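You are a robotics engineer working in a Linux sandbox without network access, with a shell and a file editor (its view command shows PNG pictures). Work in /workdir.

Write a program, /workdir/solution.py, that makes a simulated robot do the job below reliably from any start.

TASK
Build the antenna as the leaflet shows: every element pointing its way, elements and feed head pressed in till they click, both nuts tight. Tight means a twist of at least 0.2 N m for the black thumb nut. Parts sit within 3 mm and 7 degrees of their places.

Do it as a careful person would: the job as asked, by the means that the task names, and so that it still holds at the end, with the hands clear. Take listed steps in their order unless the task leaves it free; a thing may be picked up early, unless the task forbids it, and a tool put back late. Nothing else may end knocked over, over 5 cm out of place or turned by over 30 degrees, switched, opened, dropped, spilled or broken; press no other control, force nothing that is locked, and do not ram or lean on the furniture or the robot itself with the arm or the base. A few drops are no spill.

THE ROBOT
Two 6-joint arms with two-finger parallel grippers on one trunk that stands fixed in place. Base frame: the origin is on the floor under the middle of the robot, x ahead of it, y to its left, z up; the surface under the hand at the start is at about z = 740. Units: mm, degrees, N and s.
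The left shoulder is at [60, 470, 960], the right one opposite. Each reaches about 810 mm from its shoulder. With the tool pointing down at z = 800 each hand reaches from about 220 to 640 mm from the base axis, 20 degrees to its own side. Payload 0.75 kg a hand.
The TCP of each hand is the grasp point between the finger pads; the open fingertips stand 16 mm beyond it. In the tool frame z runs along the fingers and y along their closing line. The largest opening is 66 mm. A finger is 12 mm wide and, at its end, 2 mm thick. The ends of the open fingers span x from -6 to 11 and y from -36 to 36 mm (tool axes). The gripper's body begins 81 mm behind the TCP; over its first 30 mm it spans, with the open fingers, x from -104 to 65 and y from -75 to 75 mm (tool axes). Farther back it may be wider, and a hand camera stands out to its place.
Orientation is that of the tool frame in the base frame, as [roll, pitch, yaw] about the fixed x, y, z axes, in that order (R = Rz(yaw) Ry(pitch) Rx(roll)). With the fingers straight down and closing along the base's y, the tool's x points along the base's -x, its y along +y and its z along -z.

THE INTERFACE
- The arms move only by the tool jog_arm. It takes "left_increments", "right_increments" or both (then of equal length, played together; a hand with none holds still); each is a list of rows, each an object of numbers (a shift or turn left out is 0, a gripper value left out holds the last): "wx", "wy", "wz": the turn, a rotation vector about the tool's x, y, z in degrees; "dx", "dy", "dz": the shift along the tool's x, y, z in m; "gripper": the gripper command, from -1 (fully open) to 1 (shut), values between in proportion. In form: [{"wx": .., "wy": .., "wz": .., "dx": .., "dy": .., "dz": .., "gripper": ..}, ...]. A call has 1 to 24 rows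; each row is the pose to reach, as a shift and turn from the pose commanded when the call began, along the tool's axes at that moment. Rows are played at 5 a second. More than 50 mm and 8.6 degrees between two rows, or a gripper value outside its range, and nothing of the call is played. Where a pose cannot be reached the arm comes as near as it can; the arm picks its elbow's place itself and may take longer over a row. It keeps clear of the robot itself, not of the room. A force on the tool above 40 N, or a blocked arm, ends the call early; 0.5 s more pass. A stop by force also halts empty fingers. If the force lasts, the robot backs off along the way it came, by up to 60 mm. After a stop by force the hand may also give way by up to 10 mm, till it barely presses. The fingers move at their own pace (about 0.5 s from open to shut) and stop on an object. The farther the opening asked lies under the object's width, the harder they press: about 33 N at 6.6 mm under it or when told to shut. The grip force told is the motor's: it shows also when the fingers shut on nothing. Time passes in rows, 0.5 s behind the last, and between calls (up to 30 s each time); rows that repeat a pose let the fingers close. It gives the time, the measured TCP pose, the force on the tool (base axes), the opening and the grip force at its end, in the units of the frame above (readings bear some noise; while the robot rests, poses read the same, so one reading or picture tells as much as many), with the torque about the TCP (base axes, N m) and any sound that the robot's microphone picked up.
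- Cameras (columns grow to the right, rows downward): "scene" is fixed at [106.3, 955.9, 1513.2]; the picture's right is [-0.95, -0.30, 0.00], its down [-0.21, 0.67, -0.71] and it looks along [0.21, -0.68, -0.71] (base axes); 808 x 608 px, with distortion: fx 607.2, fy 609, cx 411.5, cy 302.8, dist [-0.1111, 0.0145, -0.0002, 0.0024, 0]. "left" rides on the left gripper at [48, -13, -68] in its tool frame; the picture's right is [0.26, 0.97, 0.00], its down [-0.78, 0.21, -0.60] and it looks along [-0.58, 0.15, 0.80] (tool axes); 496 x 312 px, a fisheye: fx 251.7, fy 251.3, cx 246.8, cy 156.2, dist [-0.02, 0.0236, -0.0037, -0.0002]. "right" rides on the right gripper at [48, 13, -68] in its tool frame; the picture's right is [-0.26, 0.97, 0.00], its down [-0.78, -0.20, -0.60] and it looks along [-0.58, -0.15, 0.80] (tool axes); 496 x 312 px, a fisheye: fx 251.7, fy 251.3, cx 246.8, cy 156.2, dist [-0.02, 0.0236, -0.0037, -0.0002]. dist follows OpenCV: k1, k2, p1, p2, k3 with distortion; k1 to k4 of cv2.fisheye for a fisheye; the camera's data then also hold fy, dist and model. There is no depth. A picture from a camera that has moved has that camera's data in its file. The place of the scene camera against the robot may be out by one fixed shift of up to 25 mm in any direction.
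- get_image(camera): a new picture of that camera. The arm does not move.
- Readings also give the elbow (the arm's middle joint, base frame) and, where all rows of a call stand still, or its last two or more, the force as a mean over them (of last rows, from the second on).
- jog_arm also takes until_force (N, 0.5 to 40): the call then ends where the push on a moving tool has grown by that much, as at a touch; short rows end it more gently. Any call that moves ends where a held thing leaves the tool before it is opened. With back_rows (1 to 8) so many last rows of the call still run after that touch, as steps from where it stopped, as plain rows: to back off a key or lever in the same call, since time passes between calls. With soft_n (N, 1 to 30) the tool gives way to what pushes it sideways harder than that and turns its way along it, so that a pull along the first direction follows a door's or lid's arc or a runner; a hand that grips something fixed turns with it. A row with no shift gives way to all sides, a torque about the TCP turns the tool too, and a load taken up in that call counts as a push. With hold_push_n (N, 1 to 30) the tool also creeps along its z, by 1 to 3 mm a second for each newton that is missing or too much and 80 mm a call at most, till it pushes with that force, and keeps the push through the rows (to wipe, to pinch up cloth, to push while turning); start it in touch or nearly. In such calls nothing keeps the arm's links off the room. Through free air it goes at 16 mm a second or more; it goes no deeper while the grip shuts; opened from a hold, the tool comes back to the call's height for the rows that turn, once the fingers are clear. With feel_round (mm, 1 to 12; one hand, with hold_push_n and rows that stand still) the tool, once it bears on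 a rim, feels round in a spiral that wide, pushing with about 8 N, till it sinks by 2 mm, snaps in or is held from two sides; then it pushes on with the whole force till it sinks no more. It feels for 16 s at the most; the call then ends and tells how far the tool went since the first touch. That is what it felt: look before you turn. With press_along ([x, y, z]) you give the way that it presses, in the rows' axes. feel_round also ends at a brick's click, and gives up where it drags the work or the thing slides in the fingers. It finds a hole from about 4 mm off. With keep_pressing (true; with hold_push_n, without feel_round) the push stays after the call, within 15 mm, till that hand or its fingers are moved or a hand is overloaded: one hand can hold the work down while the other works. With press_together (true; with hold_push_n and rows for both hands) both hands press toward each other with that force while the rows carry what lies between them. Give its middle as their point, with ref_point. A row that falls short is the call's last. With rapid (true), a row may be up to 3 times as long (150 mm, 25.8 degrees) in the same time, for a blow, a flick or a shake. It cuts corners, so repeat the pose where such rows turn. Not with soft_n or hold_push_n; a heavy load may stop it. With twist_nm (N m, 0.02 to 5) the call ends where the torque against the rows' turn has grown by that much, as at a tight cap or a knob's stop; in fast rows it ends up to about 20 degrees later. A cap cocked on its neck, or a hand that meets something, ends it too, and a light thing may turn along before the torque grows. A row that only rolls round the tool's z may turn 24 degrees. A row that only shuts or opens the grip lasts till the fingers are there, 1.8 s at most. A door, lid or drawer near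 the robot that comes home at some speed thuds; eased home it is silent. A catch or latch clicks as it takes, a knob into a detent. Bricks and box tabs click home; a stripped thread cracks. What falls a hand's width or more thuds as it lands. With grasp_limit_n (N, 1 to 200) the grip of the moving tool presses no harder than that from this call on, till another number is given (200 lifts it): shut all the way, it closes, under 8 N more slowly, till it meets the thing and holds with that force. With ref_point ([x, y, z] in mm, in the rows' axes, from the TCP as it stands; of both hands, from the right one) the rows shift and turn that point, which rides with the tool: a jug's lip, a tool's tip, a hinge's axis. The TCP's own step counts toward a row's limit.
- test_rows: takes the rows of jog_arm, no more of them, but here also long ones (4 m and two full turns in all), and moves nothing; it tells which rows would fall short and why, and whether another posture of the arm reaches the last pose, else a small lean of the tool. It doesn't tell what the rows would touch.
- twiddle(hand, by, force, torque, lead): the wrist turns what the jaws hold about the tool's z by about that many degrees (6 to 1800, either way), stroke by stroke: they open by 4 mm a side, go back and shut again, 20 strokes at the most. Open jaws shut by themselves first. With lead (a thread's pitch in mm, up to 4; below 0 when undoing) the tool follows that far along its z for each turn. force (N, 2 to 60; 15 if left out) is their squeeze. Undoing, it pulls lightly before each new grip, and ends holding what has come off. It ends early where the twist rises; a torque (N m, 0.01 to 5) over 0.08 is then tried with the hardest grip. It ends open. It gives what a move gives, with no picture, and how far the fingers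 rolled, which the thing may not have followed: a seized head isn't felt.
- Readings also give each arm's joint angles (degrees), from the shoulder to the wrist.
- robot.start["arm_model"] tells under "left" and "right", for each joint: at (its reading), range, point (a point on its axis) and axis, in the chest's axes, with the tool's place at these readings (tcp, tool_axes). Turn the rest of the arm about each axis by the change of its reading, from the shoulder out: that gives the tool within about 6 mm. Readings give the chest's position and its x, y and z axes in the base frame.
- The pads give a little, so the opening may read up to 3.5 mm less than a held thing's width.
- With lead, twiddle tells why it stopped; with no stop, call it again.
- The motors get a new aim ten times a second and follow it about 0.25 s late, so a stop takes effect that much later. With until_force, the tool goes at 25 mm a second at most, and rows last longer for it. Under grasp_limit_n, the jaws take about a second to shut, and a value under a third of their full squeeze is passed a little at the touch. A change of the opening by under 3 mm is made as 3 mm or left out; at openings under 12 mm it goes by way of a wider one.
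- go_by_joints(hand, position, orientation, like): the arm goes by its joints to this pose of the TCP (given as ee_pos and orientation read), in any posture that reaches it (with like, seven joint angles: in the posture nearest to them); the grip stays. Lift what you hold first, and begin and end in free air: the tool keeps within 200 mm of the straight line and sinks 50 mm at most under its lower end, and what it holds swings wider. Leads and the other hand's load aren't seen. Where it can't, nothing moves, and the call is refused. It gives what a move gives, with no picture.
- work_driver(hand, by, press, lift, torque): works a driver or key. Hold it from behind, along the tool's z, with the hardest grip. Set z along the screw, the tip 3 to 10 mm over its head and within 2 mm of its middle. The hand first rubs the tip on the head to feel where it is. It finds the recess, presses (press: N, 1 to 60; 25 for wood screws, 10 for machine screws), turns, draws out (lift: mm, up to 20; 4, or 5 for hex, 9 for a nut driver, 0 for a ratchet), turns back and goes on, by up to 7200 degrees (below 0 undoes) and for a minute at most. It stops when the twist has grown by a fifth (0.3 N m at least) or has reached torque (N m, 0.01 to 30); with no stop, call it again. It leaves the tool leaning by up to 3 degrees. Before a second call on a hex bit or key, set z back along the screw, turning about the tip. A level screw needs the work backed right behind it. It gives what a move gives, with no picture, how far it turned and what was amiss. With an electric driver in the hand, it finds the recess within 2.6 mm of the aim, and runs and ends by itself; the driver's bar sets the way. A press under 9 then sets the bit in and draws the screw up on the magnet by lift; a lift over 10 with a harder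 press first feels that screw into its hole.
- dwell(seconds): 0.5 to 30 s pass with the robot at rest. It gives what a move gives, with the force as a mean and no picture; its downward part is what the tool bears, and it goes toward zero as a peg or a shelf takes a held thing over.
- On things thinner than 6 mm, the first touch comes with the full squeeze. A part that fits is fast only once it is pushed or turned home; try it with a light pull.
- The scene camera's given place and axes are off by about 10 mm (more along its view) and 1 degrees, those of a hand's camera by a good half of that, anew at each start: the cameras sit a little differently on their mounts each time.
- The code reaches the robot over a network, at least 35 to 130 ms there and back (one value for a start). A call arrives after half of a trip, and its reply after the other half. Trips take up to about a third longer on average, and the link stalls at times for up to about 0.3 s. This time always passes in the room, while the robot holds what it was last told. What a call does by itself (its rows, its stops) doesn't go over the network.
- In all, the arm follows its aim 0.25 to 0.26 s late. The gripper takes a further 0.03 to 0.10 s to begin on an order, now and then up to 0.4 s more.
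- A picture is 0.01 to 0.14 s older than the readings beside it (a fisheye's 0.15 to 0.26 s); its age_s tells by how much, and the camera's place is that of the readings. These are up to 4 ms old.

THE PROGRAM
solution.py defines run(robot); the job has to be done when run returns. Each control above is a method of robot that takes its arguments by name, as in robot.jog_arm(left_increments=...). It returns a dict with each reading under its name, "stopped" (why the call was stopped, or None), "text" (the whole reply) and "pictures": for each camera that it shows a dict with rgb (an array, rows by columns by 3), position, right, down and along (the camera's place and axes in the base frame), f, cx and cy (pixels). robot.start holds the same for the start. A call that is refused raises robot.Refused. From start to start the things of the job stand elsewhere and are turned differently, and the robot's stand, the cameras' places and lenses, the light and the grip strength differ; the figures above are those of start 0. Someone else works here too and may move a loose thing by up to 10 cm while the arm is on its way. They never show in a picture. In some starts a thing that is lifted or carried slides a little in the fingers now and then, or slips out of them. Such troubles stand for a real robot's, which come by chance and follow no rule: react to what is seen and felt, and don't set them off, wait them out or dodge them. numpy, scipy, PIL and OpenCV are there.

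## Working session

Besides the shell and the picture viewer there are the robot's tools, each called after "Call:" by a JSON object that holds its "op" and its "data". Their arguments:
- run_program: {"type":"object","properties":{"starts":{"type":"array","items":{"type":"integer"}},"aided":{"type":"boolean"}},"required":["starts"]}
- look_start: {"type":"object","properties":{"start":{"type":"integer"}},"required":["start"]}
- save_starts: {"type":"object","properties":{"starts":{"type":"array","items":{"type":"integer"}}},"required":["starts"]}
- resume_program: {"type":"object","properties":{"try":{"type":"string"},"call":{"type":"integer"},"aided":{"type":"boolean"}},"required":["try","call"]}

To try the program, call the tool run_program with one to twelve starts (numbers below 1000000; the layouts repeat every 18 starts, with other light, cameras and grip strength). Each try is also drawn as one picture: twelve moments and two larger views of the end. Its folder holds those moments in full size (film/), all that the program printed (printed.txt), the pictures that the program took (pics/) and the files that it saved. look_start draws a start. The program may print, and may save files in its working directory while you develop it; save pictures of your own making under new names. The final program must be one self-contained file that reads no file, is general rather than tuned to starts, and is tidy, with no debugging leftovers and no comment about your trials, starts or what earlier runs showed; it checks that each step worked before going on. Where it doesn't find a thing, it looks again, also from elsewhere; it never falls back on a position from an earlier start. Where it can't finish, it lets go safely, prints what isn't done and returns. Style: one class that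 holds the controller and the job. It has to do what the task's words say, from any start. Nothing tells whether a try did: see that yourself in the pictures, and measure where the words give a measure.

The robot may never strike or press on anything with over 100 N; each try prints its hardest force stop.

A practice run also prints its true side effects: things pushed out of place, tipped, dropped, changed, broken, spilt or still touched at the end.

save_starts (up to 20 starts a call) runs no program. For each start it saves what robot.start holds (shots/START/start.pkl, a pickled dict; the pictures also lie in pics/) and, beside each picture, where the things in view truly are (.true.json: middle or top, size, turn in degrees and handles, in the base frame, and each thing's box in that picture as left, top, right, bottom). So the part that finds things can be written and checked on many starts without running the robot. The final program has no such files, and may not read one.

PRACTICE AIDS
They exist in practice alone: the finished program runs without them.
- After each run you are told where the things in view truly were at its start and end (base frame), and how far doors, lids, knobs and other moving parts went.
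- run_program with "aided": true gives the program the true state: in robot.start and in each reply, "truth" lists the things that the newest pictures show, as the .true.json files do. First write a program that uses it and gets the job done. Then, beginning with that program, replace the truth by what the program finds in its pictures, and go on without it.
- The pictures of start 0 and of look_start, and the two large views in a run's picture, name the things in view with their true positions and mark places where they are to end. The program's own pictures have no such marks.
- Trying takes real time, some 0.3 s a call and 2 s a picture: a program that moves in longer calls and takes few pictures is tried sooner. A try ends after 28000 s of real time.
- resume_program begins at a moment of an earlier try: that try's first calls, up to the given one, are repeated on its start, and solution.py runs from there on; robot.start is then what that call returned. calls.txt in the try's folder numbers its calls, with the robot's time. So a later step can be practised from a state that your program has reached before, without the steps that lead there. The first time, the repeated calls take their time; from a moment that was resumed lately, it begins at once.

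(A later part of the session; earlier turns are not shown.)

```bash
cd /workdir; cat src/k_*.py src/l_*.py
```

```text
    # ------------------------------------------------------------ handling parts

    def grip(self, arm, thing, grasp):
        """Shuts the fingers and checks that they have the part. The pads set it straight but for their own plane."""
        off = to_step(inv(thing.pose @ grasp['pose']) @ arm.pose)
        grasp['pose'] = grasp['pose'] @ to_pose(off * [1, 0, 1, 0, 1, 0])
        self.set_fingers(arm, SHUT)
        if not grasp['width'] - 4.5 < arm.opening < grasp['width'] + 3.5:
            self.set_fingers(arm, max(arm.opening, grasp['width']) + GAPE)
            self.line(arm, arm.pose @ move(z=-STANDOFF))
            raise RuntimeError(f'the {arm.name} hand missed the {thing.paint} {thing.kind}')
        arm.load, arm.grasp = thing, grasp

    def release(self, arm):
        """Opens the fingers a little and draws the hand back."""
        arm.load = None
        self.set_fingers(arm, arm.grasp['width'] + GAPE)
        self.line(arm, arm.pose @ move(z=-STANDOFF))

    def check_load(self, arm):
        if arm.load and arm.opening < arm.grasp['width'] - 4.8 - .2 * max(0, arm.grasp['width'] - 8):
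            thing, arm.load = arm.load, None
            self.lose(thing)
            raise RuntimeError(f'the {thing.paint} {thing.kind} slipped out of the {arm.name} hand')

    def close_in(self, arm, thing, grasp):
        """Brings the open fingers round a part."""
        goal = thing.pose @ grasp['pose']
        self.line(arm, goal @ move(z=-20), grasp['width'] + GAPE)
        self.settle(arm, goal @ move(z=-20), [1.5, 1.5, 2.5, 1.5, 1.5, 1.5])
        self.line(arm, goal @ move(z=-1), pace=6)
        self.settle(arm, goal, [1, 1, .7, 1.5, 1.5, 1.5])

    def lift_out(self, arm):
        """Raises what the hand has taken, drawing it out sideways first if something is above it."""
        points, start = self.surroundings(arm, hands=False), arm.pose
        along = np.degrees(np.arctan2(*arm.load.pose[1::-1, np.ptp(arm.load.shape.corners, axis=0).argmax()]))
        ways = [np.array([(0, 0, STANDOFF)])]
        for lift, length, heading in itertools.product((7, 16), (25, 50, 90, 140, 200, 260, 320), along + np.arange(0, 360, 30)):
            x, y, _ = apply(turn('z', heading), (length, 0, 0))
            ways.append(np.array([(0, 0, lift), (x, y, lift), (x, y, lift + STANDOFF)]))
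        costs = np.array([norm(way[-1]) / 60 + strain(arm.side, move(*way.T) @ start, arm.opening).max() / 3 for way in ways])

        def trouble(index):
            corners, cost = np.vstack([(0, 0, 0), ways[index]]), 0.
            for a, b in zip(corners, corners[1:]):
                for shift in np.linspace(a, b, int(norm(b - a) / 7) + 2)[1:]:
                    needed = min(5, norm(shift) / 4 - 4)
                    cost += max(0, needed - self.room(arm, move(*shift) @ start, points))
                    if cost > 40:
                        return 40
            return cost
        index = cheapest(costs, trouble)[1]
        for shift in ways[index or 0]:
            self.line(arm, move(*shift) @ start, pace=8)
        self.check_load(arm)

    def pick(self, arm, thing, grasp, stance):
        """Picks a part up, unless it turns out to lie otherwise than was thought."""
        self.tried, like = (thing, grasp), thing.pose @ stance['pose']
        middle = (like[:3, 3] + apply(thing.pose, thing.shape.middle if thing.kind == 'upper boom' else (0, 0, 0))) / 2
        views = self.look_at([arm], middle, 190, like @ turn('x', 20 * arm.side), thing)
        if views and not self.confirm(thing, views):
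            return
        pose = thing.pose @ stance['pose'] @ move(z=-STANDOFF)
        wide = min(self.room(arm, pose, self.surroundings(arm), OPEN), body_room(arm.side, pose[None], OPEN)[0] - 15) > 8
        self.park(self.other(arm))
        self.travel(arm, pose, OPEN if wide else stance['width'] + GAPE)
        if self.confirm(thing, views + [self.look(arm)]):
            self.close_in(arm, thing, stance)
            self.grip(arm, thing, grasp)
            self.lift_out(arm)

    def hand_over(self, giver, grasp):
        """Passes a part to the other hand, unless it turns out to sit otherwise than was thought."""
        thing, taker, self.tried = giver.load, self.other(giver), (giver.load, grasp)
        pose = self.meeting(giver, thing, giver.grasp, grasp, self.surroundings(giver, hands=False))[1]
        if gap(pose, thing.pose)[0] > 3 or gap(pose, thing.pose)[1] > 3:
            self.park(taker)
            self.travel(giver, pose @ giver.grasp['pose'])
            self.check_load(giver)
        self.travel(taker, thing.pose @ grasp['pose'] @ move(z=-STANDOFF), min(OPEN, grasp['width'] + 35))
        if self.measure_load(giver, self.look(taker)):
            self.close_in(taker, thing, grasp)
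            self.grip(taker, thing, grasp)
            self.release(giver)
            self.park(giver)
            self.check_load(taker)

    def fetch(self, thing, goals, mounting=True):
        """Gets a part into a hand that can set it at one of the goals. Gives that arm and that goal."""
        self.empty_hands(thing)
        for _ in range(12):
            if thing.pose is None:
                self.search(thing)
            route, holder = self.route(thing, goals, mounting), self.holder(thing)
            if not route.holds:
                if not (mounting and self.relocate(thing, lambda: self.route(thing, goals).cost)):
                    break
            elif not holder:
                self.pick(route.holds[0][0], thing, route.holds[0][1], route.stance)
            elif len(route.holds) > 1:
                self.hand_over(holder, route.holds[1][1])
            else:
                return holder, route.goal
        raise RuntimeError(f'the {thing.paint} {thing.kind} cannot be brought to its place')

    def free_places(self, thing):
        """Poses in which a part may be let go just over the bench; first those that are handy and need little tilting."""
        ways = np.concatenate([thing.resting, thing.alike[:1]]) if self.holder(thing) else thing.resting
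        x, y, yaw = (axis.ravel() for axis in np.meshgrid(np.arange(-215, 120, 45), np.arange(-600, 300, 50), np.arange(0, 360, 45)))
        spots = self.boom.pose @ move(x, y, FLOOR) @ turn('z', yaw + 22 * (y % 100 > 0))
        poses = (spots[:, None] @ move(*-thing.shape.middle * [1, 1, 0]) @ ways).reshape(-1, 4, 4)
        poses = move(z=2.5 - headroom(thing.shape, poses)) @ poses
        poses = poses[self.vacant(apply(poses, thing.shape.corners[::5]), ()).all(1)]
        costs = (norm(apply(poses, thing.shape.middle)[:, :2] - (340, 80), axis=1) + self.dice.uniform(0, 250, len(poses))
                 + 4 * angle_between(poses[:, 2, :3], thing.pose[2, :3]) * (self.holder(thing) is None))
        points = self.surroundings(self.arms[0], thing, hands=False)
        points = points[points[:, 2] < TABLE + 50]
        return (pose for pose in poses[np.argsort(costs)] if clearance(thing.shape, pose, points, 20) >= 20)

    def relocate(self, thing, prospect=float, bound=HOPELESS):
        """Lays a part down elsewhere, if there is a place for which prospect() gives a cost under a bound."""
        places, options, holder, pose = self.free_places(thing), [], self.holder(thing), thing.pose
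        for _ in range(40):
            goals = np.array(list(itertools.islice(places, 8)))
            if len(options) > 3 or not len(goals):
                break
            route = self.route(thing, goals, False)
            if route.holds:
                thing.pose = move(z=-headroom(thing.shape, route.goal)) @ route.goal
                if holder:
                    holder.load = None
                cost = prospect()
                options += [(route.cost + cost, route.goal)] * bool(cost < bound)
                thing.pose = pose
                if holder:
                    holder.load = thing
        if options:
            self.lay_down(*self.fetch(thing, min(options, key=lambda option: option[0])[1][None], False))
        return bool(options)

    def empty_hands(self, apart=None):
        for arm in self.arms:
            if arm.load and arm.load is not apart and not self.relocate(arm.load):
                raise RuntimeError(f'the {arm.name} hand finds no place to lay its part down')

    def lay_down(self, arm, goal):
        pose = goal @ arm.grasp['pose']
        self.park(self.other(arm))
        self.travel(arm, move(z=25) @ pose)
        self.check_load(arm)
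        self.line(arm, move(z=2) @ pose, pace=6)
        self.settle(arm, pose, [4, 4, .8, 2, 2, 3])
        thing = arm.load
        self.release(arm)
        thing.pose = self.bedded(thing, thing.pose)

    # ------------------------------------------------------------ mounting parts

    def aim(self, arm, step, twist, height, tolerances=(.5, .5, 2.2, 1.2, 1.2, 1.2)):
        """Holds a part at a height above its place. twist: which of its like ways round it is to take.
        Gives the pose that the part is to have, as the hand's camera sees it."""
        thing = arm.load
        foot = (0, thing.shape.middle[1], thing.shape.corners[:, 2].min())
        self.park(self.other(arm))
        self.travel(arm, move(z=height + 14) @ step.base.pose @ step.place @ twist @ arm.grasp['pose'])
        for above in (height + 4, height):
            self.check_load(arm)
            view = self.look(arm)
            if not self.measure_load(arm, view):
                raise RuntimeError(f'the {thing.paint} {thing.kind} has shifted in the {arm.name} hand')
            site = self.site(view, step)
            pose = move(z=above) @ site @ twist @ arm.grasp['pose']
            self.line(arm, pose, pace=5)
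            self.settle(arm, pose, tolerances, apply(inv(twist @ arm.grasp['pose']), foot))
        return site

    def press(self, arm, force, **options):
        """Presses straight down. Tells whether something was heard to snap in."""
        self.line(arm, move(z=-1) @ arm.pose)
        reply = self.jog(arm, np.zeros((5, 6)), hold_push_n=force, press_along=(-arm.tool[2, :3]).tolist(), **options)
        arm.lead = np.zeros(6)
        return any(line.startswith('heard') and ('snap' in line or 'click' in line) for line in reply['text'].split('\n'))

    @staticmethod
    def height_over(site, thing):
        return apply(inv(site) @ thing.pose, thing.shape.middle)[2] - thing.shape.middle[2]

    def give_up_try(self, arm, site, height, trouble):
        self.check_load(arm)
        self.line(arm, move(z=max(height - self.height_over(site, arm.load), 0) + 10) @ arm.pose, pace=5)
        raise RuntimeError(f'the {arm.load.paint} {arm.load.kind} {trouble}')

    def plug_in(self, arm, step, twist):
        """Presses an element or the feed head into its square hole until it snaps."""
        thing = arm.load
        height = HOVER - thing.shape.corners[:, 2].min() - step.place[2, 3]
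        site = self.aim(arm, step, twist, height)
        snapped = self.press(arm, 28, feel_round=3)
        for pitch, roll in ((0, 0), (3, 0), (-3, 0), (6, 1.5), (-6, -1.5)):
            depth = self.height_over(site, thing)
            if snapped or depth > height - 6:
                break
            mouth = site @ twist @ move(z=-step.place[2, 3])
            rocked = mouth @ turn('y', pitch) @ turn('x', roll) @ move(z=step.place[2, 3] + max(depth, 0) + 1)
            self.line(arm, rocked @ arm.grasp['pose'])
            snapped = self.press(arm, 30)
        if not snapped:
            self.give_up_try(arm, site, height, 'did not snap in')
        self.release(arm)

    @staticmethod
    def over_stud(step, thing):
        """The height above its place at which a part just clears the stud."""
        return BOOM_TOP + STUD_TOP + HOVER - thing.shape.corners[:, 2].min() - (step.base.pose @ step.place)[2, 3]

    def slip_on(self, arm, step, twist):
        """Lowers a spacer or a nut over its stud, or the upper boom over both."""
        thing = arm.load
        height = self.over_stud(step, thing)
        site = self.aim(arm, step, twist, height, (.5, .5, 2, .4, 1, .15) if thing.kind == 'upper boom' else (.5, .5, 2.2, 1.2, 1.2, 3))
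        for _ in range(4):
            self.press(arm, 9, feel_round=3)
            left = self.height_over(site, thing)
            if left < step.proud + 2.5:
                return self.release(arm)
            self.line(arm, move(z=left + 1.5) @ site @ twist @ arm.grasp['pose'])
        self.give_up_try(arm, site, height, 'did not go on')

    def stroke(self, seat):
        """The arm that can turn a nut farthest in one stroke, and the poses of its hand along that stroke, a row apart.
        Upright, the hand turns about the wrist's axis; where that is out of reach, it leans and swings round the nut."""
        options = []
        for arm, tilt in itertools.product(self.arms, range(-32, 33, 8)):
            poses = (seat @ turn('z', -np.arange(0, 540, 7.5)) @ move(z=3 + abs(tilt) / 15) @ DOWN
                     @ turn('y', tilt) @ move(0 if tilt else TIP[0, 3], 0, 5))
            joints = solve_joints(arm.side, poses @ inv(TIP))
            for first, count in itertools.product(range(48), range(7, 24, 2)):
                some = joints[first:first + count]
                if leeway(some).min() > 3 and abs(np.diff(some, axis=0)).max() < 20:
                    cost = abs(tilt) / 4 - count + 2 * crowding(leeway(some).min(), 3, 15)
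                    options.append((cost, arm, poses[first:first + count]))
        if not options:
            raise RuntimeError('neither hand can turn the nut')
        return min(options, key=lambda option: option[0])[1:]

    def wring(self, arm, path):
        """Turns a seated nut on in small steps, until the pads slip on it. Gives the hardest twist that was read."""
        twists = []
        for _ in range(5):
            self.follow(arm, (arm.joints + (path[1] - path[0]) / 3)[None])
            twists.append(self.reply[arm.name + '_moment'][2])
        return max(twists)

    def tighten(self, step):
        """Screws a nut down stroke by stroke, bearing lightly on it, until it is seen to be down and felt to be tight."""
        nut, seat = step.thing, step.base.pose @ step.place
        arm, poses = self.stroke(seat)
        path, idling, seated, tight = solve_joints(arm.side, poses @ inv(TIP)), [], False, False
        self.park(self.other(arm))
        self.travel(arm, poses[0] @ move(z=-STANDOFF), NUT_WIDTH + 20)
        self.line(arm, poses[0])
        for _ in range(int(THREAD * 60 / len(poses)) + 8):
            self.settle(arm, poses[0], [1.2, 1.2, 2, 2, 2, 5])
            self.set_fingers(arm, SHUT)
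            gone = arm.opening < NUT_WIDTH - 5
            if seated:
                seated, tight = False, self.wring(arm, path) - np.median(idling or [.1]) > TIGHT
            elif not gone:
                seated = self.follow(arm, path[1:] - path[0] + arm.joints, twist_nm=.15, hold_push_n=3,
                                     press_along=(-arm.tool[2, :3]).tolist())
                idling += [self.reply[arm.name + '_moment'][2]] * (not seated)
            self.set_fingers(arm, NUT_WIDTH + 20)
            self.follow(arm, path[gap(poses, arm.pose)[1].argmin()::-1])
            if tight:
                nut.pose = fit([self.look(arm)], nut.shape, seat, [1, 1, 3, 1, 1, 1], self.screens(nut), (6, 4, 2, 1.5)).pose
                tight = self.height_over(seat, nut) < 1.6
            if tight or gone:
                break
        self.line(arm, arm.pose @ move(z=-STANDOFF))
        if gone:
            nut.loose = True
            self.lose(nut)
        if gone or not tight:
            raise RuntimeError('the nut has come off its stud' if gone else 'the nut is not tight')

    # ------------------------------------------------------------ the job

    def leaflet_steps(self):
        """What goes where, in the leaflet's order. The rods point to either side in turn, the upper ones against the lower."""
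        def add(kind, paint, base, place, skill):
            part = next(thing for thing in self.things if (thing.kind, thing.paint) == (kind, paint)
                        and all(step.part is not thing for step in steps))
            steps.append(Record(number=len(steps), kind=kind, paint=paint, base=base, place=place, skill=skill, part=part,
                                thing=None, done=False, proud=THREAD * (kind == 'nut')))
            return part

        def add_elements(base, first):
            for index, (colour, place) in enumerate(zip(COLOURS, SOCKETS)):
                add('element', colour, base, move(0, -place, 8) @ turn('z', first + 180 * index), 'plug_in')

        steps = []
        add_elements(self.boom, 0)
        add('spacer', 'brass', self.boom, move(0, 0, 10), 'slip_on')
        add('spacer', 'white', self.boom, move(0, -FAR_STUD, 10), 'slip_on')
        upper = add('upper boom', 'many', self.boom, move(0, 0, 40), 'slip_on')
        for stud in (0, FAR_STUD):
            add('nut', 'black', upper, move(0, -stud, NUT_HEIGHT / 2), 'slip_on')
        add_elements(upper, 180)
        add('feed head', 'white', upper, move(0, -FEED_SOCKET, 11), 'plug_in')
        return steps

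    def foresee(self, step, whole=True):
        """What it will cost to mount a step's part, or just to pick it up, once the steps before are done."""
        thing, poses = step.part, [thing.pose for thing in self.things]
        if thing.pose is None:
            return HOPELESS
        for earlier in self.steps[:step.number]:
            earlier.part.pose = earlier.base.pose @ earlier.place
        cost = self.route(thing, step.base.pose @ step.place @ thing.same).cost if whole else self.reach_cost(thing)
        for other, pose in zip(self.things, poses):
            other.pose = pose
        return cost

    def allot(self):
        """Of two like parts, gives the earlier step the one that would be harder to get at later on."""
        for early, late in itertools.combinations(self.steps, 2):
            if (early.kind, early.paint) == (late.kind, late.paint):
                costs = []
                for _ in range(2):
                    costs.append(sum(min(self.foresee(step), 45) for step in (early, late)))
                    early.part, late.part = late.part, early.part
                if costs[1] < costs[0]:
                    early.part, late.part = late.part, early.part

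    def make_way(self, step):
        """Lays a step's part elsewhere if the growing antenna would bar the way to it."""
        thing = step.part
        if thing.pose is None:
            self.search(thing)
        if self.holder(thing) or self.foresee(step, False) > self.reach_cost(thing) + 2.5:
            self.relocate(thing, lambda: self.foresee(step), HOPELESS if self.holder(thing) else self.foresee(step) - 2)

    def choose(self, step):
        """The part for a step: the one in hand, else one whose place is known, for choice the one allotted to it."""
        things = [thing for thing in self.things if thing.loose and (thing.kind, thing.paint) == (step.kind, step.paint)]
        return min(things, key=lambda thing: (not self.holder(thing), thing.pose is None, thing is not step.part))

    def mount(self, step):
        thing, goal = self.choose(step), step.base.pose @ step.place
        arm, twisted = self.fetch(thing, goal @ thing.same)
        getattr(self, step.skill)(arm, step, inv(goal) @ twisted)
        self.inspect(arm, thing, move(z=step.proud) @ goal)
        thing.loose, step.thing = False, thing

    def carry_out(self, step):
        if step.thing is None or step.thing.loose:
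            self.mount(step)
        if step.kind == 'nut':
            self.tighten(step)
        step.done = True

    def inspect(self, arm, thing, goal):
        """Checks by sight that a part sits at its place."""
        view = self.look(arm)
        result = fit([view], thing.shape, goal, [1, 1, 1, 1, 1, 1], self.screens(thing), (4, 2, 1.5))
        thing.pose = result.pose if thing.kind == 'upper boom' else goal
        if result.score < .3:
            self.lose(thing)
            raise RuntimeError(f'the {thing.paint} {thing.kind} is not at its place')

    def recover(self, count):
        """Draws both hands clear after a mishap, and sees to it that the next try goes another way."""
        if self.tried:
            (thing, grasp), self.tried = self.tried, None
            far, turned = gap(thing.grasps['pose'], grasp['pose'])
            thing.grasps['cost'] += 3 * ((far < 12) & (turned < 25))
        for arm in self.arms:
            if arm.load and count % 2:
                arm.grasp['firm'] = False
            self.manage(self.check_load, arm)
            if not arm.parked and self.room(arm, arm.pose, self.surroundings(arm)) < 10:
                back = move(z=25) @ arm.pose if arm.load else arm.pose @ move(z=-STANDOFF)
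                self.manage(self.line, arm, back, None if arm.load else min(OPEN, arm.opening + 4))

    @staticmethod
    def manage(action, *arguments):
        """Tells whether an action went well; if not, prints why."""
        try:
            action(*arguments)
            return True
        except (RuntimeError, ValueError) as trouble:
            print(trouble)
            return False

    def attempt(self, action, *arguments, tries=10):
        for count in range(tries):
            if self.manage(action, *arguments):
                return True
            self.recover(count)
        return False

    def stand_down(self):
        """Lays down what a hand still holds, and takes both hands away."""
        self.attempt(self.empty_hands, tries=3)
        for arm in self.arms:
            self.attempt(self.park, arm, tries=3)

    def build(self):
        if self.attempt(self.survey, tries=2):
            self.allot()
            for step in self.steps:
                self.attempt(self.make_way, step, tries=3)
            for step in self.steps:
                if not self.attempt(self.carry_out, step):
                    break
        self.stand_down()
        undone = [f'{step.paint} {step.kind}' for step in self.steps if not step.done]
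        print('Not done: ' + ', '.join(undone) if undone else 'The antenna is built.')


def run(robot):
    Antenna(robot).build()
```

```bash
cd /workdir; ls dev runs; cat dev/devrun.py dev/t4.py dev/build.py dev/sub.py; cat dev/off.py
```

```text
dev:
__pycache__
bf.py
build.py
c1.py
c2.py
collect.py
dbg.py
devrun.py
dry.py
dry2.py
e1.pkl
e1.py
e2.py
e3.py
ed.py
f1.py
f2.py
f3.py
g1.py
j1.py
j2.py
j3.py
k1.py
k2.py
k3.py
kin.py
main.py
mont.py
nt.sh
off.py
p1.py
q1.py
r1.py
r2.py
resume.txt
rig.py
s1.py
s2.py
s3.py
stop.txt
sub.py
sv.py
t1.py
t2.py
t3.py
t4.py
t5.py
t6.py
t7.py
vis0.py
vv.py
w1.py
x.py

runs:
002_start0
003_start0
003_start1
004_start0
004_start7
005_start0
005_start1
005_start4
005_start9
006_start0
006_start1
006_start9
007_start0
007_start1
007_start2
007_start3
007_start4
007_start5
007_start6
007_start7
007_start8
008_start10
008_start11
008_start12
008_start13
008_start14
008_start15
008_start16
008_start17
008_start9
009_start0
009_start5
010_start0
011_start0
012_start5
013_start0
014_start0
015_start0
016_start0
017_start0
018_start0
019_start0
020_start0
021_start0
022_start0
023_start0
023_start25
024_start0
025_start0
025_start25
026_start0
027_start0
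028_start0
028_start1
028_start2
028_start3
028_start4
028_start5
028_start6
028_start7
028_start8
029_start6
030_start0
030_start1
030_start3
030_start6
031_start0
import sys,os,time,traceback; sys.path.insert(0,'/workdir/dev')
from dbg import *
import main
T0=time.time()
def say(*a):
    with open('notes.txt','a') as f: print(*a,file=f)
class Proxy:
    def __init__(s,robot,n=0): s.robot=robot; s.n=n; s.start=robot.start; s.Refused=robot.Refused; s.pics=0
    def __getattr__(s,name):
        f=getattr(s.robot,name)
        def g(**k):
            s.n+=1; r=f(**k)
            if name=='get_image': s.pics+=1
            else:
                txt=[l for l in r['text'].split('\n') if l.strip() and not l.startswith(('left_','right_','chest','t:','left joints','right joints','stops so far'))]
                if txt and name!='dwell' or 'hold_push_n' in k and 'twist_nm' not in k or 'heard' in r['text']: say(f'   #{s.n}',name,*[f'{a[:6]}={b}' for a,b in k.items() if 'incr' not in a and a not in('hand','press_along')],' | '.join(txt).replace('; the commanded pose is now the measured one','').replace('tool went since the first touch','went').replace('it sank and bears again, or is held from two sides','sank')[:400])
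            return r
        return g
def P6(P): return None if P is None else np.r_[P[:3,3],Rotation.from_matrix(P[:3,:3]).as_euler('xyz',degrees=True)].round(1).tolist()
def nm(t): return f'{t.paint} {t.kind}{t.number}'
class Dev(Antenna):
    def look(s,arm):
        v=super().look(arm); os.makedirs('views',exist_ok=True); s.nv=getattr(s,'nv',0)+1; v.n=s.nv
        d=dict(vars(v),image=v.image.astype('u1'),mask=None,things=[(t.number,t.pose) for t in s.things],arms=[(a.pose,a.opening) for a in s.arms],mount=arm.mount,call=s.robot.n)
        pickle.dump(d,open(f'views/{s.nv}.pkl','wb')); return v
    def save(s,tag):
        s.read(s.robot.dwell(seconds=.5)); os.makedirs('ck',exist_ok=True)
        st={k:v for k,v in vars(s).items() if k not in('robot','reply')}
        masks=[a.masks for a in s.arms]
        for a in s.arms: a.masks={}
        keep=[(t,t.grasps) for t in s.things if hasattr(t,'grasps')]
        for t,_ in keep: t.grasps=None
        pickle.dump(st,open(f'ck/{s.robot.n}.pkl','wb'))
        for t,g in keep: t.grasps=g
        for a,m in zip(s.arms,masks): a.masks=m
        say(f'== ck {s.robot.n} {tag} t={s.reply["t"]:.0f} real={time.time()-T0:.0f} cpu={time.process_time():.0f} view={getattr(s,"nv",0)}')
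def restore(c,path):
    st=pickle.load(open(path,'rb')); vars(c).update(st); G={}; refresh(c)
    for t in c.things:
        if hasattr(t,'grasps'):
            if (t.kind,t.paint) not in G: G[t.kind,t.paint]=make_grasps(t.kind,t.shape)
            t.grasps=G[t.kind,t.paint]; t.same,t.alike,t.resting=attitudes(t.kind,t.shape)
    if not hasattr(c,'dice'): c.dice=np.random.default_rng(0)
    return c
def begin(robot,cls=Dev):
    if robot.start['t']>1:
        path=open('/workdir/dev/resume.txt').read().strip(); c=restore(cls.__new__(cls),path)
        c.robot=Proxy(robot,int(os.path.basename(path)[:-4])); c.read(robot.start); return c,True
    return cls(Proxy(robot)),False
def gs(g):
    P=g['pose']; return 'w%.0f p%s z%s y%s'%(g['width'],P[:3,3].round(1).tolist(),P[:3,2].round(2).tolist(),P[:3,1].round(1).tolist())
def st(P): return to_step(P).round(1).tolist()
def wrapm(name,report):
    f=getattr(Antenna,name)
    def g(s,*a,**k):
        pre=report(s,None,*a,**k); r=f(s,*a,**k); report(s,(r,pre),*a,**k); return r
    setattr(Dev,name,g)
LAST={}
_fit=main.fit
def fit2(*a,**k):
    r=_fit(*a,**k); LAST.setdefault('fits',[]).append(r); del LAST['fits'][:-60]; return r
main.fit=fit2
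def r_route(s,o,t,*a,**k):
    if o and not getattr(s,'quiet',0): say(f' #{s.robot.n} route',nm(t),'%.1f'%o[0].cost,*[a.name[0]+' '+gs(g) for a,g in o[0].holds or []],'ASKEW' if o[0].holds and o[0].stance is not None and o[0].stance['width']>o[0].holds[0][1]['width'] else '')
def r_confirm(s,o,t,v):
    if not o: LAST['fits']=[]; return t.pose
    F=LAST['fits']; say(f'  v{s.nv} confirm',o[0],st(inv(o[1])@t.pose),'head %.1f'%headroom(t.shape,t.pose),'flat %.2f/%d free %.2f last %.2f/%d'%(F[-3].score,F[-3].count,F[-2].score,F[-1].score,F[-1].count))
def r_load(s,o,a,v):
    if not o: LAST['fits']=[]; return a.load.pose
    b=max(LAST['fits'],key=merit); say(f'  v{s.nv} load',o[0],st(inv(o[1])@a.load.pose),'sc %.2f/%d n%d'%(b.score,b.count,len(LAST['fits'])))
def r_site(s,o,v,step):
    if o: b=LAST['fits'][-1]; LAST['site']=o[0]; say('   site',st(inv(step.base.pose@step.place)@o[0]),'sc %.2f/%d'%(b.score,b.count))
def r_press(s,o,a,*x,**k):
    r=st(inv(LAST['site'])@a.load.pose) if a.load and 'site' in LAST else None
    if not o: return r
    say('   press',o[1],'->',r,o[0],a.opening)
def r_inspect(s,o,a,t,goal):
    if o: b=LAST['fits'][-1]; say(f'  v{s.nv} inspect',st(inv(goal)@b.pose),'sc %.2f/%d'%(b.score,b.count))
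def quiet(name):
    f=getattr(Antenna,name)
    def g(s,*a,**k):
        s.quiet=getattr(s,'quiet',0)+1
        try: return f(s,*a,**k)
        finally: s.quiet-=1
    setattr(Dev,name,g)
quiet('foresee')
main.print=lambda *a: say('!!',*a)
def r_settle(s,o,a,goal,tol,point=(0,0,0)):
    if not o: LAST['trace']=[(a.pose,a.joints)]; return s.robot.n
    T=LAST.pop('trace')
    if not o[0] or s.robot.n-o[1]>8:
        say('   settle',o[0],s.robot.n-o[1],(apply(a.pose,point)-apply(goal,point)).round(1),st(a.pose@inv(goal))[3:])
        say('     trace',a.joints.round(),*[(apply(P,point)-apply(goal,point)).round(1).tolist() for P,J in T]); say('     tracej',*[(J-a.joints).round(2).tolist() for P,J in T])
def r_follow(s,o,a,*x,**k):
    if o and 'trace' in LAST: LAST['trace'].append((a.pose,a.joints))
def r_grip(s,o,a,t,g):
    if not o: return a.pose
    say(f'  #{s.robot.n} grip',a.name,a.opening,'moved',st(inv(o[1])@a.pose))
for n,r in dict(follow=r_follow,route=r_route,confirm=r_confirm,measure_load=r_load,site=r_site,settle=r_settle,grip=r_grip,press=r_press,inspect=r_inspect).items(): wrapm(n,r)
def refresh(c):
    for t in c.things:
        if t.kind=='element': t.shape=element(t.paint)
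        if t.kind=='feed head': t.shape=feed_head()
        if t.kind=='nut': t.shape=collar(12.8, NUT_HEIGHT, 'black')
        if t.kind=='stand': t.shape=stand()
        if t.kind=='base plate': t.shape=base_plate()
        if t.kind=='spacer': t.shape=collar(10,20,t.paint)
        if t.kind=='upper boom': t.shape=upper_boom()

def r_wring(s,o,a,p):
    if o: say('   wring',o[0])
def r_tighten(s,o,step):
    if o: say('   tight h %.1f'%s.height_over(step.base.pose@step.place,step.thing))
def r_stroke(s,o,seat):
    if o: say('   stroke',o[0][0].name,len(o[0][1]),lean(o[0][1][0]).round())
def r_carry(s,o,step):
    if o: s.save(f'step {s.steps.index(step)} {step.paint} {step.kind}')
def r_survey(s,o):
    if o: say(P6(s.boom.pose),[len(a.sightings) for a in s.arms],[t.kind for t in s.things[23:]],'missing',[nm(t) for t in s.missing()]); s.save('survey')
def r_reloc(s,o,t,p):
    if not o: say('  relocate',nm(t),P6(t.pose))
def r_search(s,o,t,*a):
    say('  search',nm(t),*([P6(t.pose)] if o else ['...']))
for n,r in dict(wring=r_wring,tighten=r_tighten,stroke=r_stroke,carry_out=r_carry,survey=r_survey,search=r_search).items(): wrapm(n,r)
quiet('relocate'); _rl=Dev.relocate
def _reloc(s,t,*p):
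    say('  relocate',nm(t),P6(t.pose)); r=_rl(s,t,*p); say('  relocated',r,P6(t.pose)); return r
Dev.relocate=_reloc
def _manage(action,*a):
    try: action(*a); return True
    except (RuntimeError,ValueError) as e:
        say('!!',e if isinstance(e,RuntimeError) else traceback.format_exc()); return False
Dev.manage=staticmethod(_manage)
from devrun import *
STOP=int(open('/workdir/dev/stop.txt').read())
def run(robot):
    c,resumed=begin(robot)
    try:
        if STOP==0: c.survey(); return
        c.steps=c.steps[:STOP]
        c.build()
    except Exception: say(traceback.format_exc())
import glob
src=''.join(open(f).read() for f in sorted(glob.glob('/workdir/src/[a-z]_*.py')))
open('/workdir/dev/main.py','w').write(src)
def sub(f,a,b,n=1):
    f='/workdir/src/'+f; s=open(f).read(); assert s.count(a)==n,(f,a,s.count(a)); open(f,'w').write(s.replace(a,b))
def cut(f,a,b,new):
    f='/workdir/src/'+f; s=open(f).read(); i=s.index(a); j=s.index(b,i) if b else len(s); open(f,'w').write(s[:i]+new+s[j:])
from devrun import *
import glob
def rdir(run): return glob.glob(f'/workdir/runs/{run}*')[0]
def load(run,n=None):
    d=rdir(run); n=n or max(int(os.path.basename(p)[:-4]) for p in glob.glob(d+'/ck/*.pkl'))
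    return restore(Antenna.__new__(Antenna),f'{d}/ck/{n}.pkl')
def mk(c,d,repose=False):
    v=Record(**d); v.image=v.image.astype('f4'); v.mask=np.full(v.image.shape[:2],1e9,'f4'); P=v.pose; c.pose_view(v)
    if not repose: v.pose=P
    return v
def view(c,run,n,repose=False): return mk(c,pickle.load(open(f'{rdir(run)}/views/{n}.pkl','rb')),repose)
def sviews(c,run): return [mk(c,d) for d in pickle.load(open(rdir(run)+'/survey.pkl','rb'))]
def at(c,v):
    for n,P in v.things:
        if n<len(c.things): c.things[n].pose=P
def over(c,v,s=2,things=None):
    im=canvas(v,s)
    for t in things or c.things:
        if t.pose is not None and t.kind!='shoulders': draw(im,v,t.shape,t.pose,c.screens(t),pitch=3)
    return im
```

```bash
cd /workdir; for r in 0 1 3 6; do echo "=== $r"; grep "^!!\|^== ck" runs/030_start$r/notes.txt | cut -c1-150 | head -60; done
```

```text
=== 0
== ck 100 survey t=198 real=223 cpu=37 view=30
== ck 201 step 0 red element t=428 real=513 cpu=81 view=41
== ck 257 step 1 orange element t=540 real=637 cpu=83 view=48
!! the left arm was stopped: stopped in row 2 (left hand): the force on the tool passed its limit at 41 N (the readings are from after the stop); the 
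!! the yellow element has shifted in the left hand
== ck 400 step 2 yellow element t=877 real=1014 cpu=98 view=63
== ck 454 step 3 green element t=976 real=1103 cpu=99 view=69
== ck 568 step 4 blue element t=1287 real=1408 cpu=108 view=84
== ck 634 step 5 purple element t=1409 real=1535 cpu=113 view=93
== ck 682 step 6 brass spacer t=1484 real=1611 cpu=118 view=98
!! the left arm was stopped: it fell short
!! the left arm was stopped: stopped in row 4 (left hand): the force on the tool passed its limit at 40 N (the readings are from after the stop); the 
!! the left arm was stopped: stopped in row 6 (left hand): the held thing left the tool; the commanded pose is now the measured one
!! the white spacer slipped out of the left hand
!! the white spacer is not to be found
!! the white spacer is not to be found
!! the white spacer is not to be found
!! the left hand missed the white spacer
!! the white spacer is not to be found
!! the white spacer is not to be found
!! the white spacer is not to be found
!! Not done: white spacer, many upper boom, black nut, black nut, red element, orange element, yellow element, green element, blue element, purple ele
=== 1
== ck 100 survey t=190 real=220 cpu=38 view=30
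!! the white spacer cannot be brought to its place
== ck 230 step 0 red element t=477 real=573 cpu=99 view=46
!! the orange element cannot be brought to its place
== ck 364 step 1 orange element t=802 real=934 cpu=108 view=65
== ck 455 step 2 yellow element t=999 real=1118 cpu=113 view=76
== ck 511 step 3 green element t=1104 real=1217 cpu=115 view=83
== ck 562 step 4 blue element t=1191 real=1299 cpu=117 view=89
== ck 627 step 5 purple element t=1307 real=1413 cpu=120 view=96
!! the left arm was stopped: stopped in row 7 (left hand): the held thing left the tool; the commanded pose is now the measured one
!! the brass spacer slipped out of the left hand
== ck 675 step 6 brass spacer t=1387 real=1493 cpu=128 view=105
== ck 713 step 7 white spacer t=1446 real=1547 cpu=129 view=110
== ck 752 step 8 many upper boom t=1495 real=1597 cpu=131 view=115
== ck 905 step 9 black nut t=1795 real=1922 cpu=133 view=121
!! the black nut has shifted in the right hand
!! the black nut is not at its place
!! the black nut is not to be found
!! the black nut is not to be found
!! the black nut is not to be found
!! the black nut is not to be found
!! the black nut is not to be found
!! the black nut is not to be found
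!! the black nut is not to be found
!! the black nut is not to be found
!! Not done: black nut, red element, orange element, yellow element, green element, blue element, purple element, white feed head
=== 3
== ck 99 survey t=188 real=217 cpu=39 view=30
== ck 223 step 0 red element t=463 real=551 cpu=88 view=43
== ck 289 step 1 orange element t=580 real=678 cpu=91 view=50
!! the yellow element cannot be brought to its place
== ck 448 step 2 yellow element t=980 real=1093 cpu=100 view=69
== ck 535 step 3 green element t=1168 real=1272 cpu=104 view=79
== ck 580 step 4 blue element t=1257 real=1353 cpu=106 view=85
!! the left arm was stopped: it fell short
!! the left arm was stopped: it fell short
!! the purple element has shifted in the left hand
== ck 697 step 5 purple element t=1508 real=1612 cpu=114 view=99
!! the left arm was stopped: stopped in row 5 (left hand): the force on the tool passed its limit at 54 N (the readings are from after the stop); the 
!! the left arm was stopped: stopped in row 3 (left hand): the held thing left the tool; the commanded pose is now the measured one
!! the brass spacer slipped out of the left hand
!! the brass spacer cannot be brought to its place
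!! the brass spacer cannot be brought to its place
!! the brass spacer cannot be brought to its place
!! the brass spacer cannot be brought to its place
!! the brass spacer cannot be brought to its place
!! the brass spacer cannot be brought to its place
!! the brass spacer cannot be brought to its place
!! the brass spacer cannot be brought to its place
!! Not done: brass spacer, white spacer, many upper boom, black nut, black nut, red element, orange element, yellow element, green element, blue eleme
=== 6
== ck 101 survey t=198 real=223 cpu=39 view=30
!! the blue element cannot be brought to its place
!! the left hand finds no place to lay its part down
!! the left hand finds no place to lay its part down
!! the left hand finds no place to lay its part down
!! the left hand finds no place to lay its part down
!! the left hand finds no place to lay its part down
!! the left hand finds no place to lay its part down
!! the left hand finds no place to lay its part down
!! the left hand finds no place to lay its part down
!! the left hand finds no place to lay its part down
!! the left hand finds no place to lay its part down
!! the left hand finds no place to lay its part down
!! the left hand finds no place to lay its part down
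!! the left hand finds no place to lay its part down
!! the left hand finds no place to lay its part down
!! the left hand finds no place to lay its part down
!! the left hand finds no place to lay its part down
!! the left hand finds no place to lay its part down
!! the left hand finds no place to lay its part down
!! the left hand finds no place to lay its part down
!! the left hand finds no place to lay its part down
!! the left hand finds no place to lay its part down
!! the left hand finds no place to lay its part down
!! Not done: red element, orange element, yellow element, green element, blue element, purple element, brass spacer, white spacer, many upper boom, bl
```

```bash
cd /workdir; awk '/== ck 634/,/is not to be found/' runs/030_start0/notes.txt | cut -c1-330 | grep -v "trace" | head -70
```

```text
== ck 634 step 5 purple element t=1409 real=1535 cpu=113 view=93
 #634 route brass spacer14 1.1 l w20 p[0.0, 0.0, -4.0] z[0.0, 0.0, -1.0] y[-0.5, 0.9, 0.0] 
  v94 confirm True [0.3, -0.5, -0.8, -0.0, -0.0, -0.0] head 0.0 flat 0.86/38 free 0.87 last 0.86/38
  v95 confirm True [-0.4, 0.2, 0.5, -0.0, -0.0, -0.4] head 0.6 flat 0.85/76 free 0.86 last 0.88/38
  #648 grip left 18.5 moved [0.1, 0.0, 0.1, 0.0, 0.0, -0.2]
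 #649 route brass spacer14 0.2 l w20 p[0.7, 0.4, -4.2] z[0.0, 0.0, -1.0] y[-0.5, 0.9, 0.0] 
  v96 load True [-0.0, 0.1, -0.3, 0.5, -1.0, -0.0] sc 0.72/50 n1
   site [-0.5, -0.1, -0.0, -0.0, -0.0, 0.0] sc 0.75/51
  v97 load True [0.0, 0.1, -0.2, -0.1, -0.0, 0.0] sc 0.82/50 n1
   site [-0.2, -0.2, 0.0, -0.0, -0.0, 0.0] sc 0.75/47
   settle False 15 [-0.2  0.  -0.3] [0.1, 0.4, 0.2]
   #674 jog_arm hold_p=9 feel_r=3 the left went: [-3.0, 0.8, -12.4] | stopped in row 5 (left hand): sank
   press [-0.1, 0.0, 61.2, 0.1, 0.4, 0.2] -> [-0.5, 0.4, 39.8, 0.0, -0.9, 0.3] False 18.3
   #677 jog_arm hold_p=9 feel_r=3 the left went: [0.6, -0.4, -40.6] | stopped in row 5 (left hand): sank
   press [-0.6, 0.4, 40.0, 0.0, -0.1, 0.3] -> [0.4, 0.1, -0.6, -0.1, -0.2, 0.5] False 18.2
  v98 inspect [0.1, -0.3, 0.1, 0.4, -0.2, -0.0] sc 0.80/30
== ck 682 step 6 brass spacer t=1484 real=1611 cpu=118 view=98
 #682 route white spacer15 0.9 l w20 p[0.0, 0.0, -4.0] z[0.0, 0.0, -1.0] y[0.5, 0.9, 0.0] 
  v99 confirm True [0.1, 0.3, 0.4, 0.0, -0.0, -0.2] head 0.1 flat 0.87/38 free 0.90 last 0.87/38
  v100 confirm True [-0.1, 0.2, 0.4, 0.0, -0.0, -0.2] head 0.6 flat 0.89/77 free 0.91 last 0.91/39
  #693 grip left 18.2 moved [0.2, 0.0, 0.1, -0.0, 0.1, 0.0]
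 #694 route white spacer15 1.1 l w20 p[0.5, -0.3, -4.6] z[0.0, -0.0, -1.0] y[0.5, 0.9, 0.0] 
  v101 load True [0.0, 0.1, 0.4, -0.1, -0.3, -0.0] sc 0.96/54 n1
   site [0.0, -0.1, 0.0, 0.0, -0.0, 0.1] sc 0.75/36
  v102 load True [-0.0, 0.0, 0.1, 0.0, -0.0, 0.0] sc 0.96/54 n1
   site [0.2, -0.6, -0.0, 0.1, -0.1, 0.1] sc 0.75/31
   #708 jog_arm hold_p=9 feel_r=3 the left went: [-0.3, -0.1, -10.7] | stopped in row 5 (left hand): sank
   press [0.2, -0.1, 60.8, 0.2, 0.3, 134.9] -> [0.1, -0.3, 40.9, -0.7, 0.6, 134.9] False 18.2
   #711 jog_arm hold_p=9 feel_r=3 the left went: [-0.4, -0.1, -1.1]
   press [-0.5, 0.8, 40.5, -0.2, -0.1, 134.9] -> [0.1, -0.0, -0.9, -2.0, 0.6, 135.3] False 18.2
!! the left arm was stopped: it fell short
 #714 route white spacer15 2.1 l w20 p[0.0, 0.0, -4.0] z[0.0, 0.0, -1.0] y[-0.5, 0.9, 0.0] 
  v103 confirm True [0.3, -0.3, 1.4, 0.3, -1.6, 0.0] head 70.5 flat 0.96/27 free 0.97 last 0.96/27
  v104 confirm True [-0.0, 0.3, -0.4, 0.0, -0.0, 0.1] head 70.0 flat 0.94/35 free 0.95 last 0.93/20
  #727 grip left 18.8 moved [0.1, 0.2, 0.3, -0.1, -0.0, -0.1]
   #729 jog_arm stopped in row 4 (left hand): the force on the tool passed its limit at 40 N (the readings are from after the stop)
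!! the left arm was stopped: stopped in row 4 (left hand): the force on the tool passed its limit at 40 N (the readings are from after the stop); the commanded pose is now the measured one
 #730 route white spacer15 13.1 l w20 p[0.0, 0.0, -3.6] z[0.0, 0.0, -1.0] y[-0.5, 0.9, 0.0] r w20 p[-0.2, 0.4, 0.9] z[-0.25, 0.43, 0.87] y[0.9, 0.5, -0.0] 
   #731 jog_arm stopped in row 6 (left hand): the held thing left the tool
!! the left arm was stopped: stopped in row 6 (left hand): the held thing left the tool; the commanded pose is now the measured one
!! the white spacer slipped out of the left hand
  search white spacer15 ...
!! the white spacer is not to be found
```

```bash
cd /workdir; awk '/== ck 627/,/is not to be found/' runs/030_start1/notes.txt | cut -c1-300 | grep -v "trace" | head -120
```

```text
== ck 627 step 5 purple element t=1307 real=1413 cpu=120 view=96
 #627 route brass spacer14 0.2 l w20 p[0.0, 0.0, -4.0] z[0.0, 0.0, -1.0] y[0.7, -0.7, 0.0] 
  v97 confirm True [-1.0, -0.7, -0.1, 0.4, -0.0, 0.5] head 0.0 flat 0.93/38 free 0.93 last 0.93/38
  v98 confirm True [0.0, 0.0, 0.1, -0.0, 0.0, -0.0] head 0.2 flat 0.90/80 free 0.91 last 0.89/42
  #638 grip left 18.7 moved [0.3, -0.4, 0.1, 0.1, 0.1, -0.1]
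 #639 route brass spacer14 0.1 l w20 p[0.0, 0.0, -3.5] z[0.0, 0.0, -1.0] y[0.7, -0.7, 0.0] 
   #640 jog_arm stopped in row 7 (left hand): the held thing left the tool
!! the left arm was stopped: stopped in row 7 (left hand): the held thing left the tool; the commanded pose is now the measured one
!! the brass spacer slipped out of the left hand
  search brass spacer14 ...
  search brass spacer14 [413.9, 123.4, 749.9, 90.0, -0.0, 105.9]
 #646 route brass spacer14 8.6 l w20 p[0.0, -0.7, 0.7] z[0.0, -0.71, 0.71] y[1.0, -0.0, -0.0] 
  v101 confirm True [0.1, -0.1, 0.9, 0.0, -0.8, 0.0] head -0.1 flat 0.96/40 free 0.96 last 0.96/40
  v102 confirm True [0.5, 0.4, -1.8, 0.0, -0.4, 0.0] head 0.3 flat 0.81/82 free 0.82 last 0.83/42
  #657 grip left 18.7 moved [1.5, 1.0, 1.0, -0.2, 0.1, 0.1]
 #658 route brass spacer14 2.7 l w20 p[0.0, -0.9, 1.3] z[0.0, -0.71, 0.71] y[1.0, -0.0, -0.0] 
  v103 load True [0.0, 0.8, 0.9, 1.0, 0.0, -0.0] sc 0.67/55 n1
   site [-0.2, -0.5, 0.2, -0.2, 0.1, 0.0] sc 0.70/64
  v104 load True [0.0, -0.0, 0.1, 0.1, -0.1, -0.0] sc 0.69/55 n1
   site [-0.3, -0.4, 0.2, -0.1, 0.1, -0.0] sc 0.65/55
   #670 jog_arm hold_p=9 feel_r=3 the left went: [0.2, 1.0, -51.9] | stopped in row 5 (left hand): sank
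   press [-0.2, -0.2, 61.2, 0.4, 179.9, 0.5] -> [0.8, 0.2, -0.1, 0.7, 179.3, -0.9] False 18.7
  v105 inspect [0.3, -0.4, 0.2, -0.3, 0.0, 0.0] sc 0.83/32
== ck 675 step 6 brass spacer t=1387 real=1493 cpu=128 view=105
 #675 route white spacer15 0.2 l w20 p[0.0, 0.0, -4.0] z[0.0, 0.0, -1.0] y[0.7, -0.7, 0.0] 
  v106 confirm True [0.4, 0.4, -0.2, 0.0, -0.0, -0.1] head 0.0 flat 0.95/34 free 0.92 last 0.95/34
  v107 confirm True [-0.0, -0.0, 0.3, -0.0, 0.0, 0.4] head 0.4 flat 0.95/76 free 0.95 last 0.95/42
  #692 grip left 18.3 moved [0.6, 0.7, -0.7, -0.2, 0.1, 0.1]
 #693 route white spacer15 0.1 l w20 p[0.1, 0.1, -3.8] z[-0.0, -0.0, -1.0] y[0.7, -0.7, 0.0] 
  v108 load True [-0.1, -0.2, 0.0, -0.2, 0.1, 0.0] sc 0.63/52 n1
   site [-0.1, -0.4, -0.2, -0.0, -0.0, 0.0] sc 0.80/68
   settle False 5 [-1.   0.4 -2.2] [0.1, -0.0, 0.3]
  v109 load True [0.0, -0.0, -0.0, -0.0, 0.0, 0.0] sc 0.77/52 n1
   site [-0.2, -0.1, -0.2, -0.0, -0.1, 0.0] sc 0.77/64
   #708 jog_arm hold_p=9 feel_r=3 the left went: [0.2, 0.5, -40.3] | stopped in row 5 (left hand): sank
   press [-0.4, -0.2, 62.9, -0.0, -0.0, 0.3] -> [0.7, -0.3, 0.8, -0.5, 0.3, -0.8] False 18.3
  v110 inspect [0.2, -0.7, 0.5, -0.1, -0.1, -0.0] sc 0.94/32
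== ck 713 step 7 white spacer t=1446 real=1547 cpu=129 view=110
 #713 route many upper boom16 4.6 l w20 p[0.0, -174.0, -13.0] z[0.0, 0.0, -1.0] y[1.0, 0.0, 0.0] 
  v111 confirm True [-0.1, 0.2, 0.1, -0.1, -0.0, -0.1] head 7.8 flat 0.86/286 free 0.86 last 0.86/289
  v112 confirm True [-0.1, -0.2, 0.4, -0.0, -0.1, 0.1] head 8.5 flat 0.74/697 free 0.74 last 0.79/404
  #724 grip left 19.5 moved [0.1, -0.0, 0.2, 0.0, -0.0, 0.0]
 #725 route many upper boom16 0.0 l w20 p[-0.0, -173.7, -12.5] z[0.0, -0.01, -1.0] y[1.0, 0.0, 0.0] 
  v113 load True [0.6, -0.1, -0.7, -0.2, 0.0, -0.1] sc 0.84/384 n1
   site [-0.0, -0.2, 0.0, -0.0, -0.0, 0.0] sc 0.64/14
  v114 load True [-0.1, 0.0, 0.0, 0.0, 0.0, 0.0] sc 0.84/383 n1
   site [0.2, -0.1, -0.0, -0.0, -0.0, -0.0] sc 0.75/20
   #747 jog_arm hold_p=9 feel_r=3 the left went: [-0.2, 0.2, -26.0] | stopped in row 5 (left hand): sank
   press [0.1, -0.1, 42.0, 0.1, 0.5, 0.1] -> [1.3, -0.0, -0.2, 0.0, 0.2, -0.2] False 19.5
  v115 inspect [0.7, 0.0, 0.4, -0.0, -0.1, -0.1] sc 0.75/409
== ck 752 step 8 many upper boom t=1495 real=1597 cpu=131 view=115
 #752 route black nut17 0.3 l w25 p[0.0, 0.0, -4.0] z[0.0, 0.0, -1.0] y[0.5, -0.9, 0.0] 
  v116 confirm True [-0.7, 1.8, -0.1, -0.2, -0.2, 0.0] head 0.0 flat 0.74/38 free 0.83 last 0.74/38
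  v117 confirm True [-0.4, -0.8, 1.4, -6.1, 6.4, -0.0] head -0.4 flat 0.62/102 free 0.75 last 0.82/61
  #762 grip left 23.8 moved [0.4, 0.9, 0.4, -0.2, 0.1, 0.1]
 #763 route black nut17 0.0 l w25 p[-0.1, -0.1, -3.8] z[-0.0, -0.0, -1.0] y[0.5, -0.9, 0.0] 
  v118 load True [0.6, 0.2, -0.3, 4.7, -7.7, 0.0] sc 0.60/62 n7
   site [-0.3, -0.1, -0.0, -0.0, 0.0, 0.0] sc 0.87/72
  v119 load True [-0.0, -0.0, -0.1, 0.1, 0.4, -0.0] sc 0.60/64 n1
   site [-0.4, 0.0, -0.2, -0.0, 0.0, 0.0] sc 0.82/66
   #775 jog_arm hold_p=9 feel_r=3 the left went: [-0.5, 0.0, -6.0] | stopped in row 5 (left hand): sank
   press [0.2, -0.2, 21.2, 0.3, -0.0, -120.1] -> [-0.5, -0.2, 5.7, -0.6, -0.1, -119.9] False 23.8
  v120 inspect [-0.7, -0.3, -0.2, 0.0, -0.1, 0.0] sc 0.72/66
   stroke left 23 0.0
   #874 jog_arm twist_=0.15 hold_p=3 stopped in row 3 (left hand): the torque grew by the amount asked
   wring 0.25
   #888 jog_arm twist_=0.15 hold_p=3 stopped in row 3 (left hand): the torque grew by the amount asked
   wring 0.35
   tight h 0.1
== ck 905 step 9 black nut t=1795 real=1922 cpu=133 view=121
 #905 route black nut18 14.6 r w25 p[0.2, 0.7, -0.7] z[0.18, 0.68, -0.71] y[-1.0, 0.3, 0.0] 
  v122 confirm True [1.3, 2.7, 0.7, 0.0, -0.0, -0.5] head 0.5 flat 0.76/46 free 0.74 last 0.76/46
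  v123 confirm True [-0.3, -0.8, 0.3, 0.0, -0.0, -1.4] head 0.8 flat 0.72/98 free 0.72 last 0.70/52
   settle False 15 [ 0.4  0.2 -0.5] [0.1, 0.1, 0.1]
  #931 grip right 24.6 moved [1.3, 0.0, -0.2, -0.0, 0.3, 0.1]
 #932 route black nut18 8.2 r w25 p[0.3, 1.0, -1.2] z[0.18, 0.68, -0.71] y[-1.0, 0.3, 0.0] 
  v124 load False [2.2, 8.4, -0.1, 0.6, -0.2, 0.0] sc 0.62/41 n7
!! the black nut has shifted in the right hand
 #935 route black nut18 6.1 r w25 p[-1.9, -7.4, -1.0] z[0.18, 0.68, -0.71] y[-1.0, 0.3, 0.0] 
  v125 load True [0.1, 0.3, -0.0, 0.2, -0.1, 0.0] sc 0.60/41 n1
   site [-0.4, 0.4, 0.1, -0.1, 0.0, -0.0] sc 0.66/441
  v126 load True [0.0, 0.2, -0.1, 0.1, 0.0, 0.0] sc 0.63/41 n1
   site [-0.0, 0.4, -0.1, -0.1, -0.0, -0.1] sc 0.67/448
   settle True 11 [-0.4  0.  -0.4] [-0.2, 0.2, 0.3]
   #963 jog_arm hold_p=9 feel_r=3 the right went: [-2.0, -8.8, -11.0] | stopped in row 5 (right hand): sank
   press [-0.3, 0.0, 20.6, -0.2, 0.1, -14.7] -> [1.2, -6.0, 0.2, 1.5, -0.4, -14.6] False 24.2
!! the black nut is not at its place
  search black nut18 ...
!! the black nut is not to be found
```

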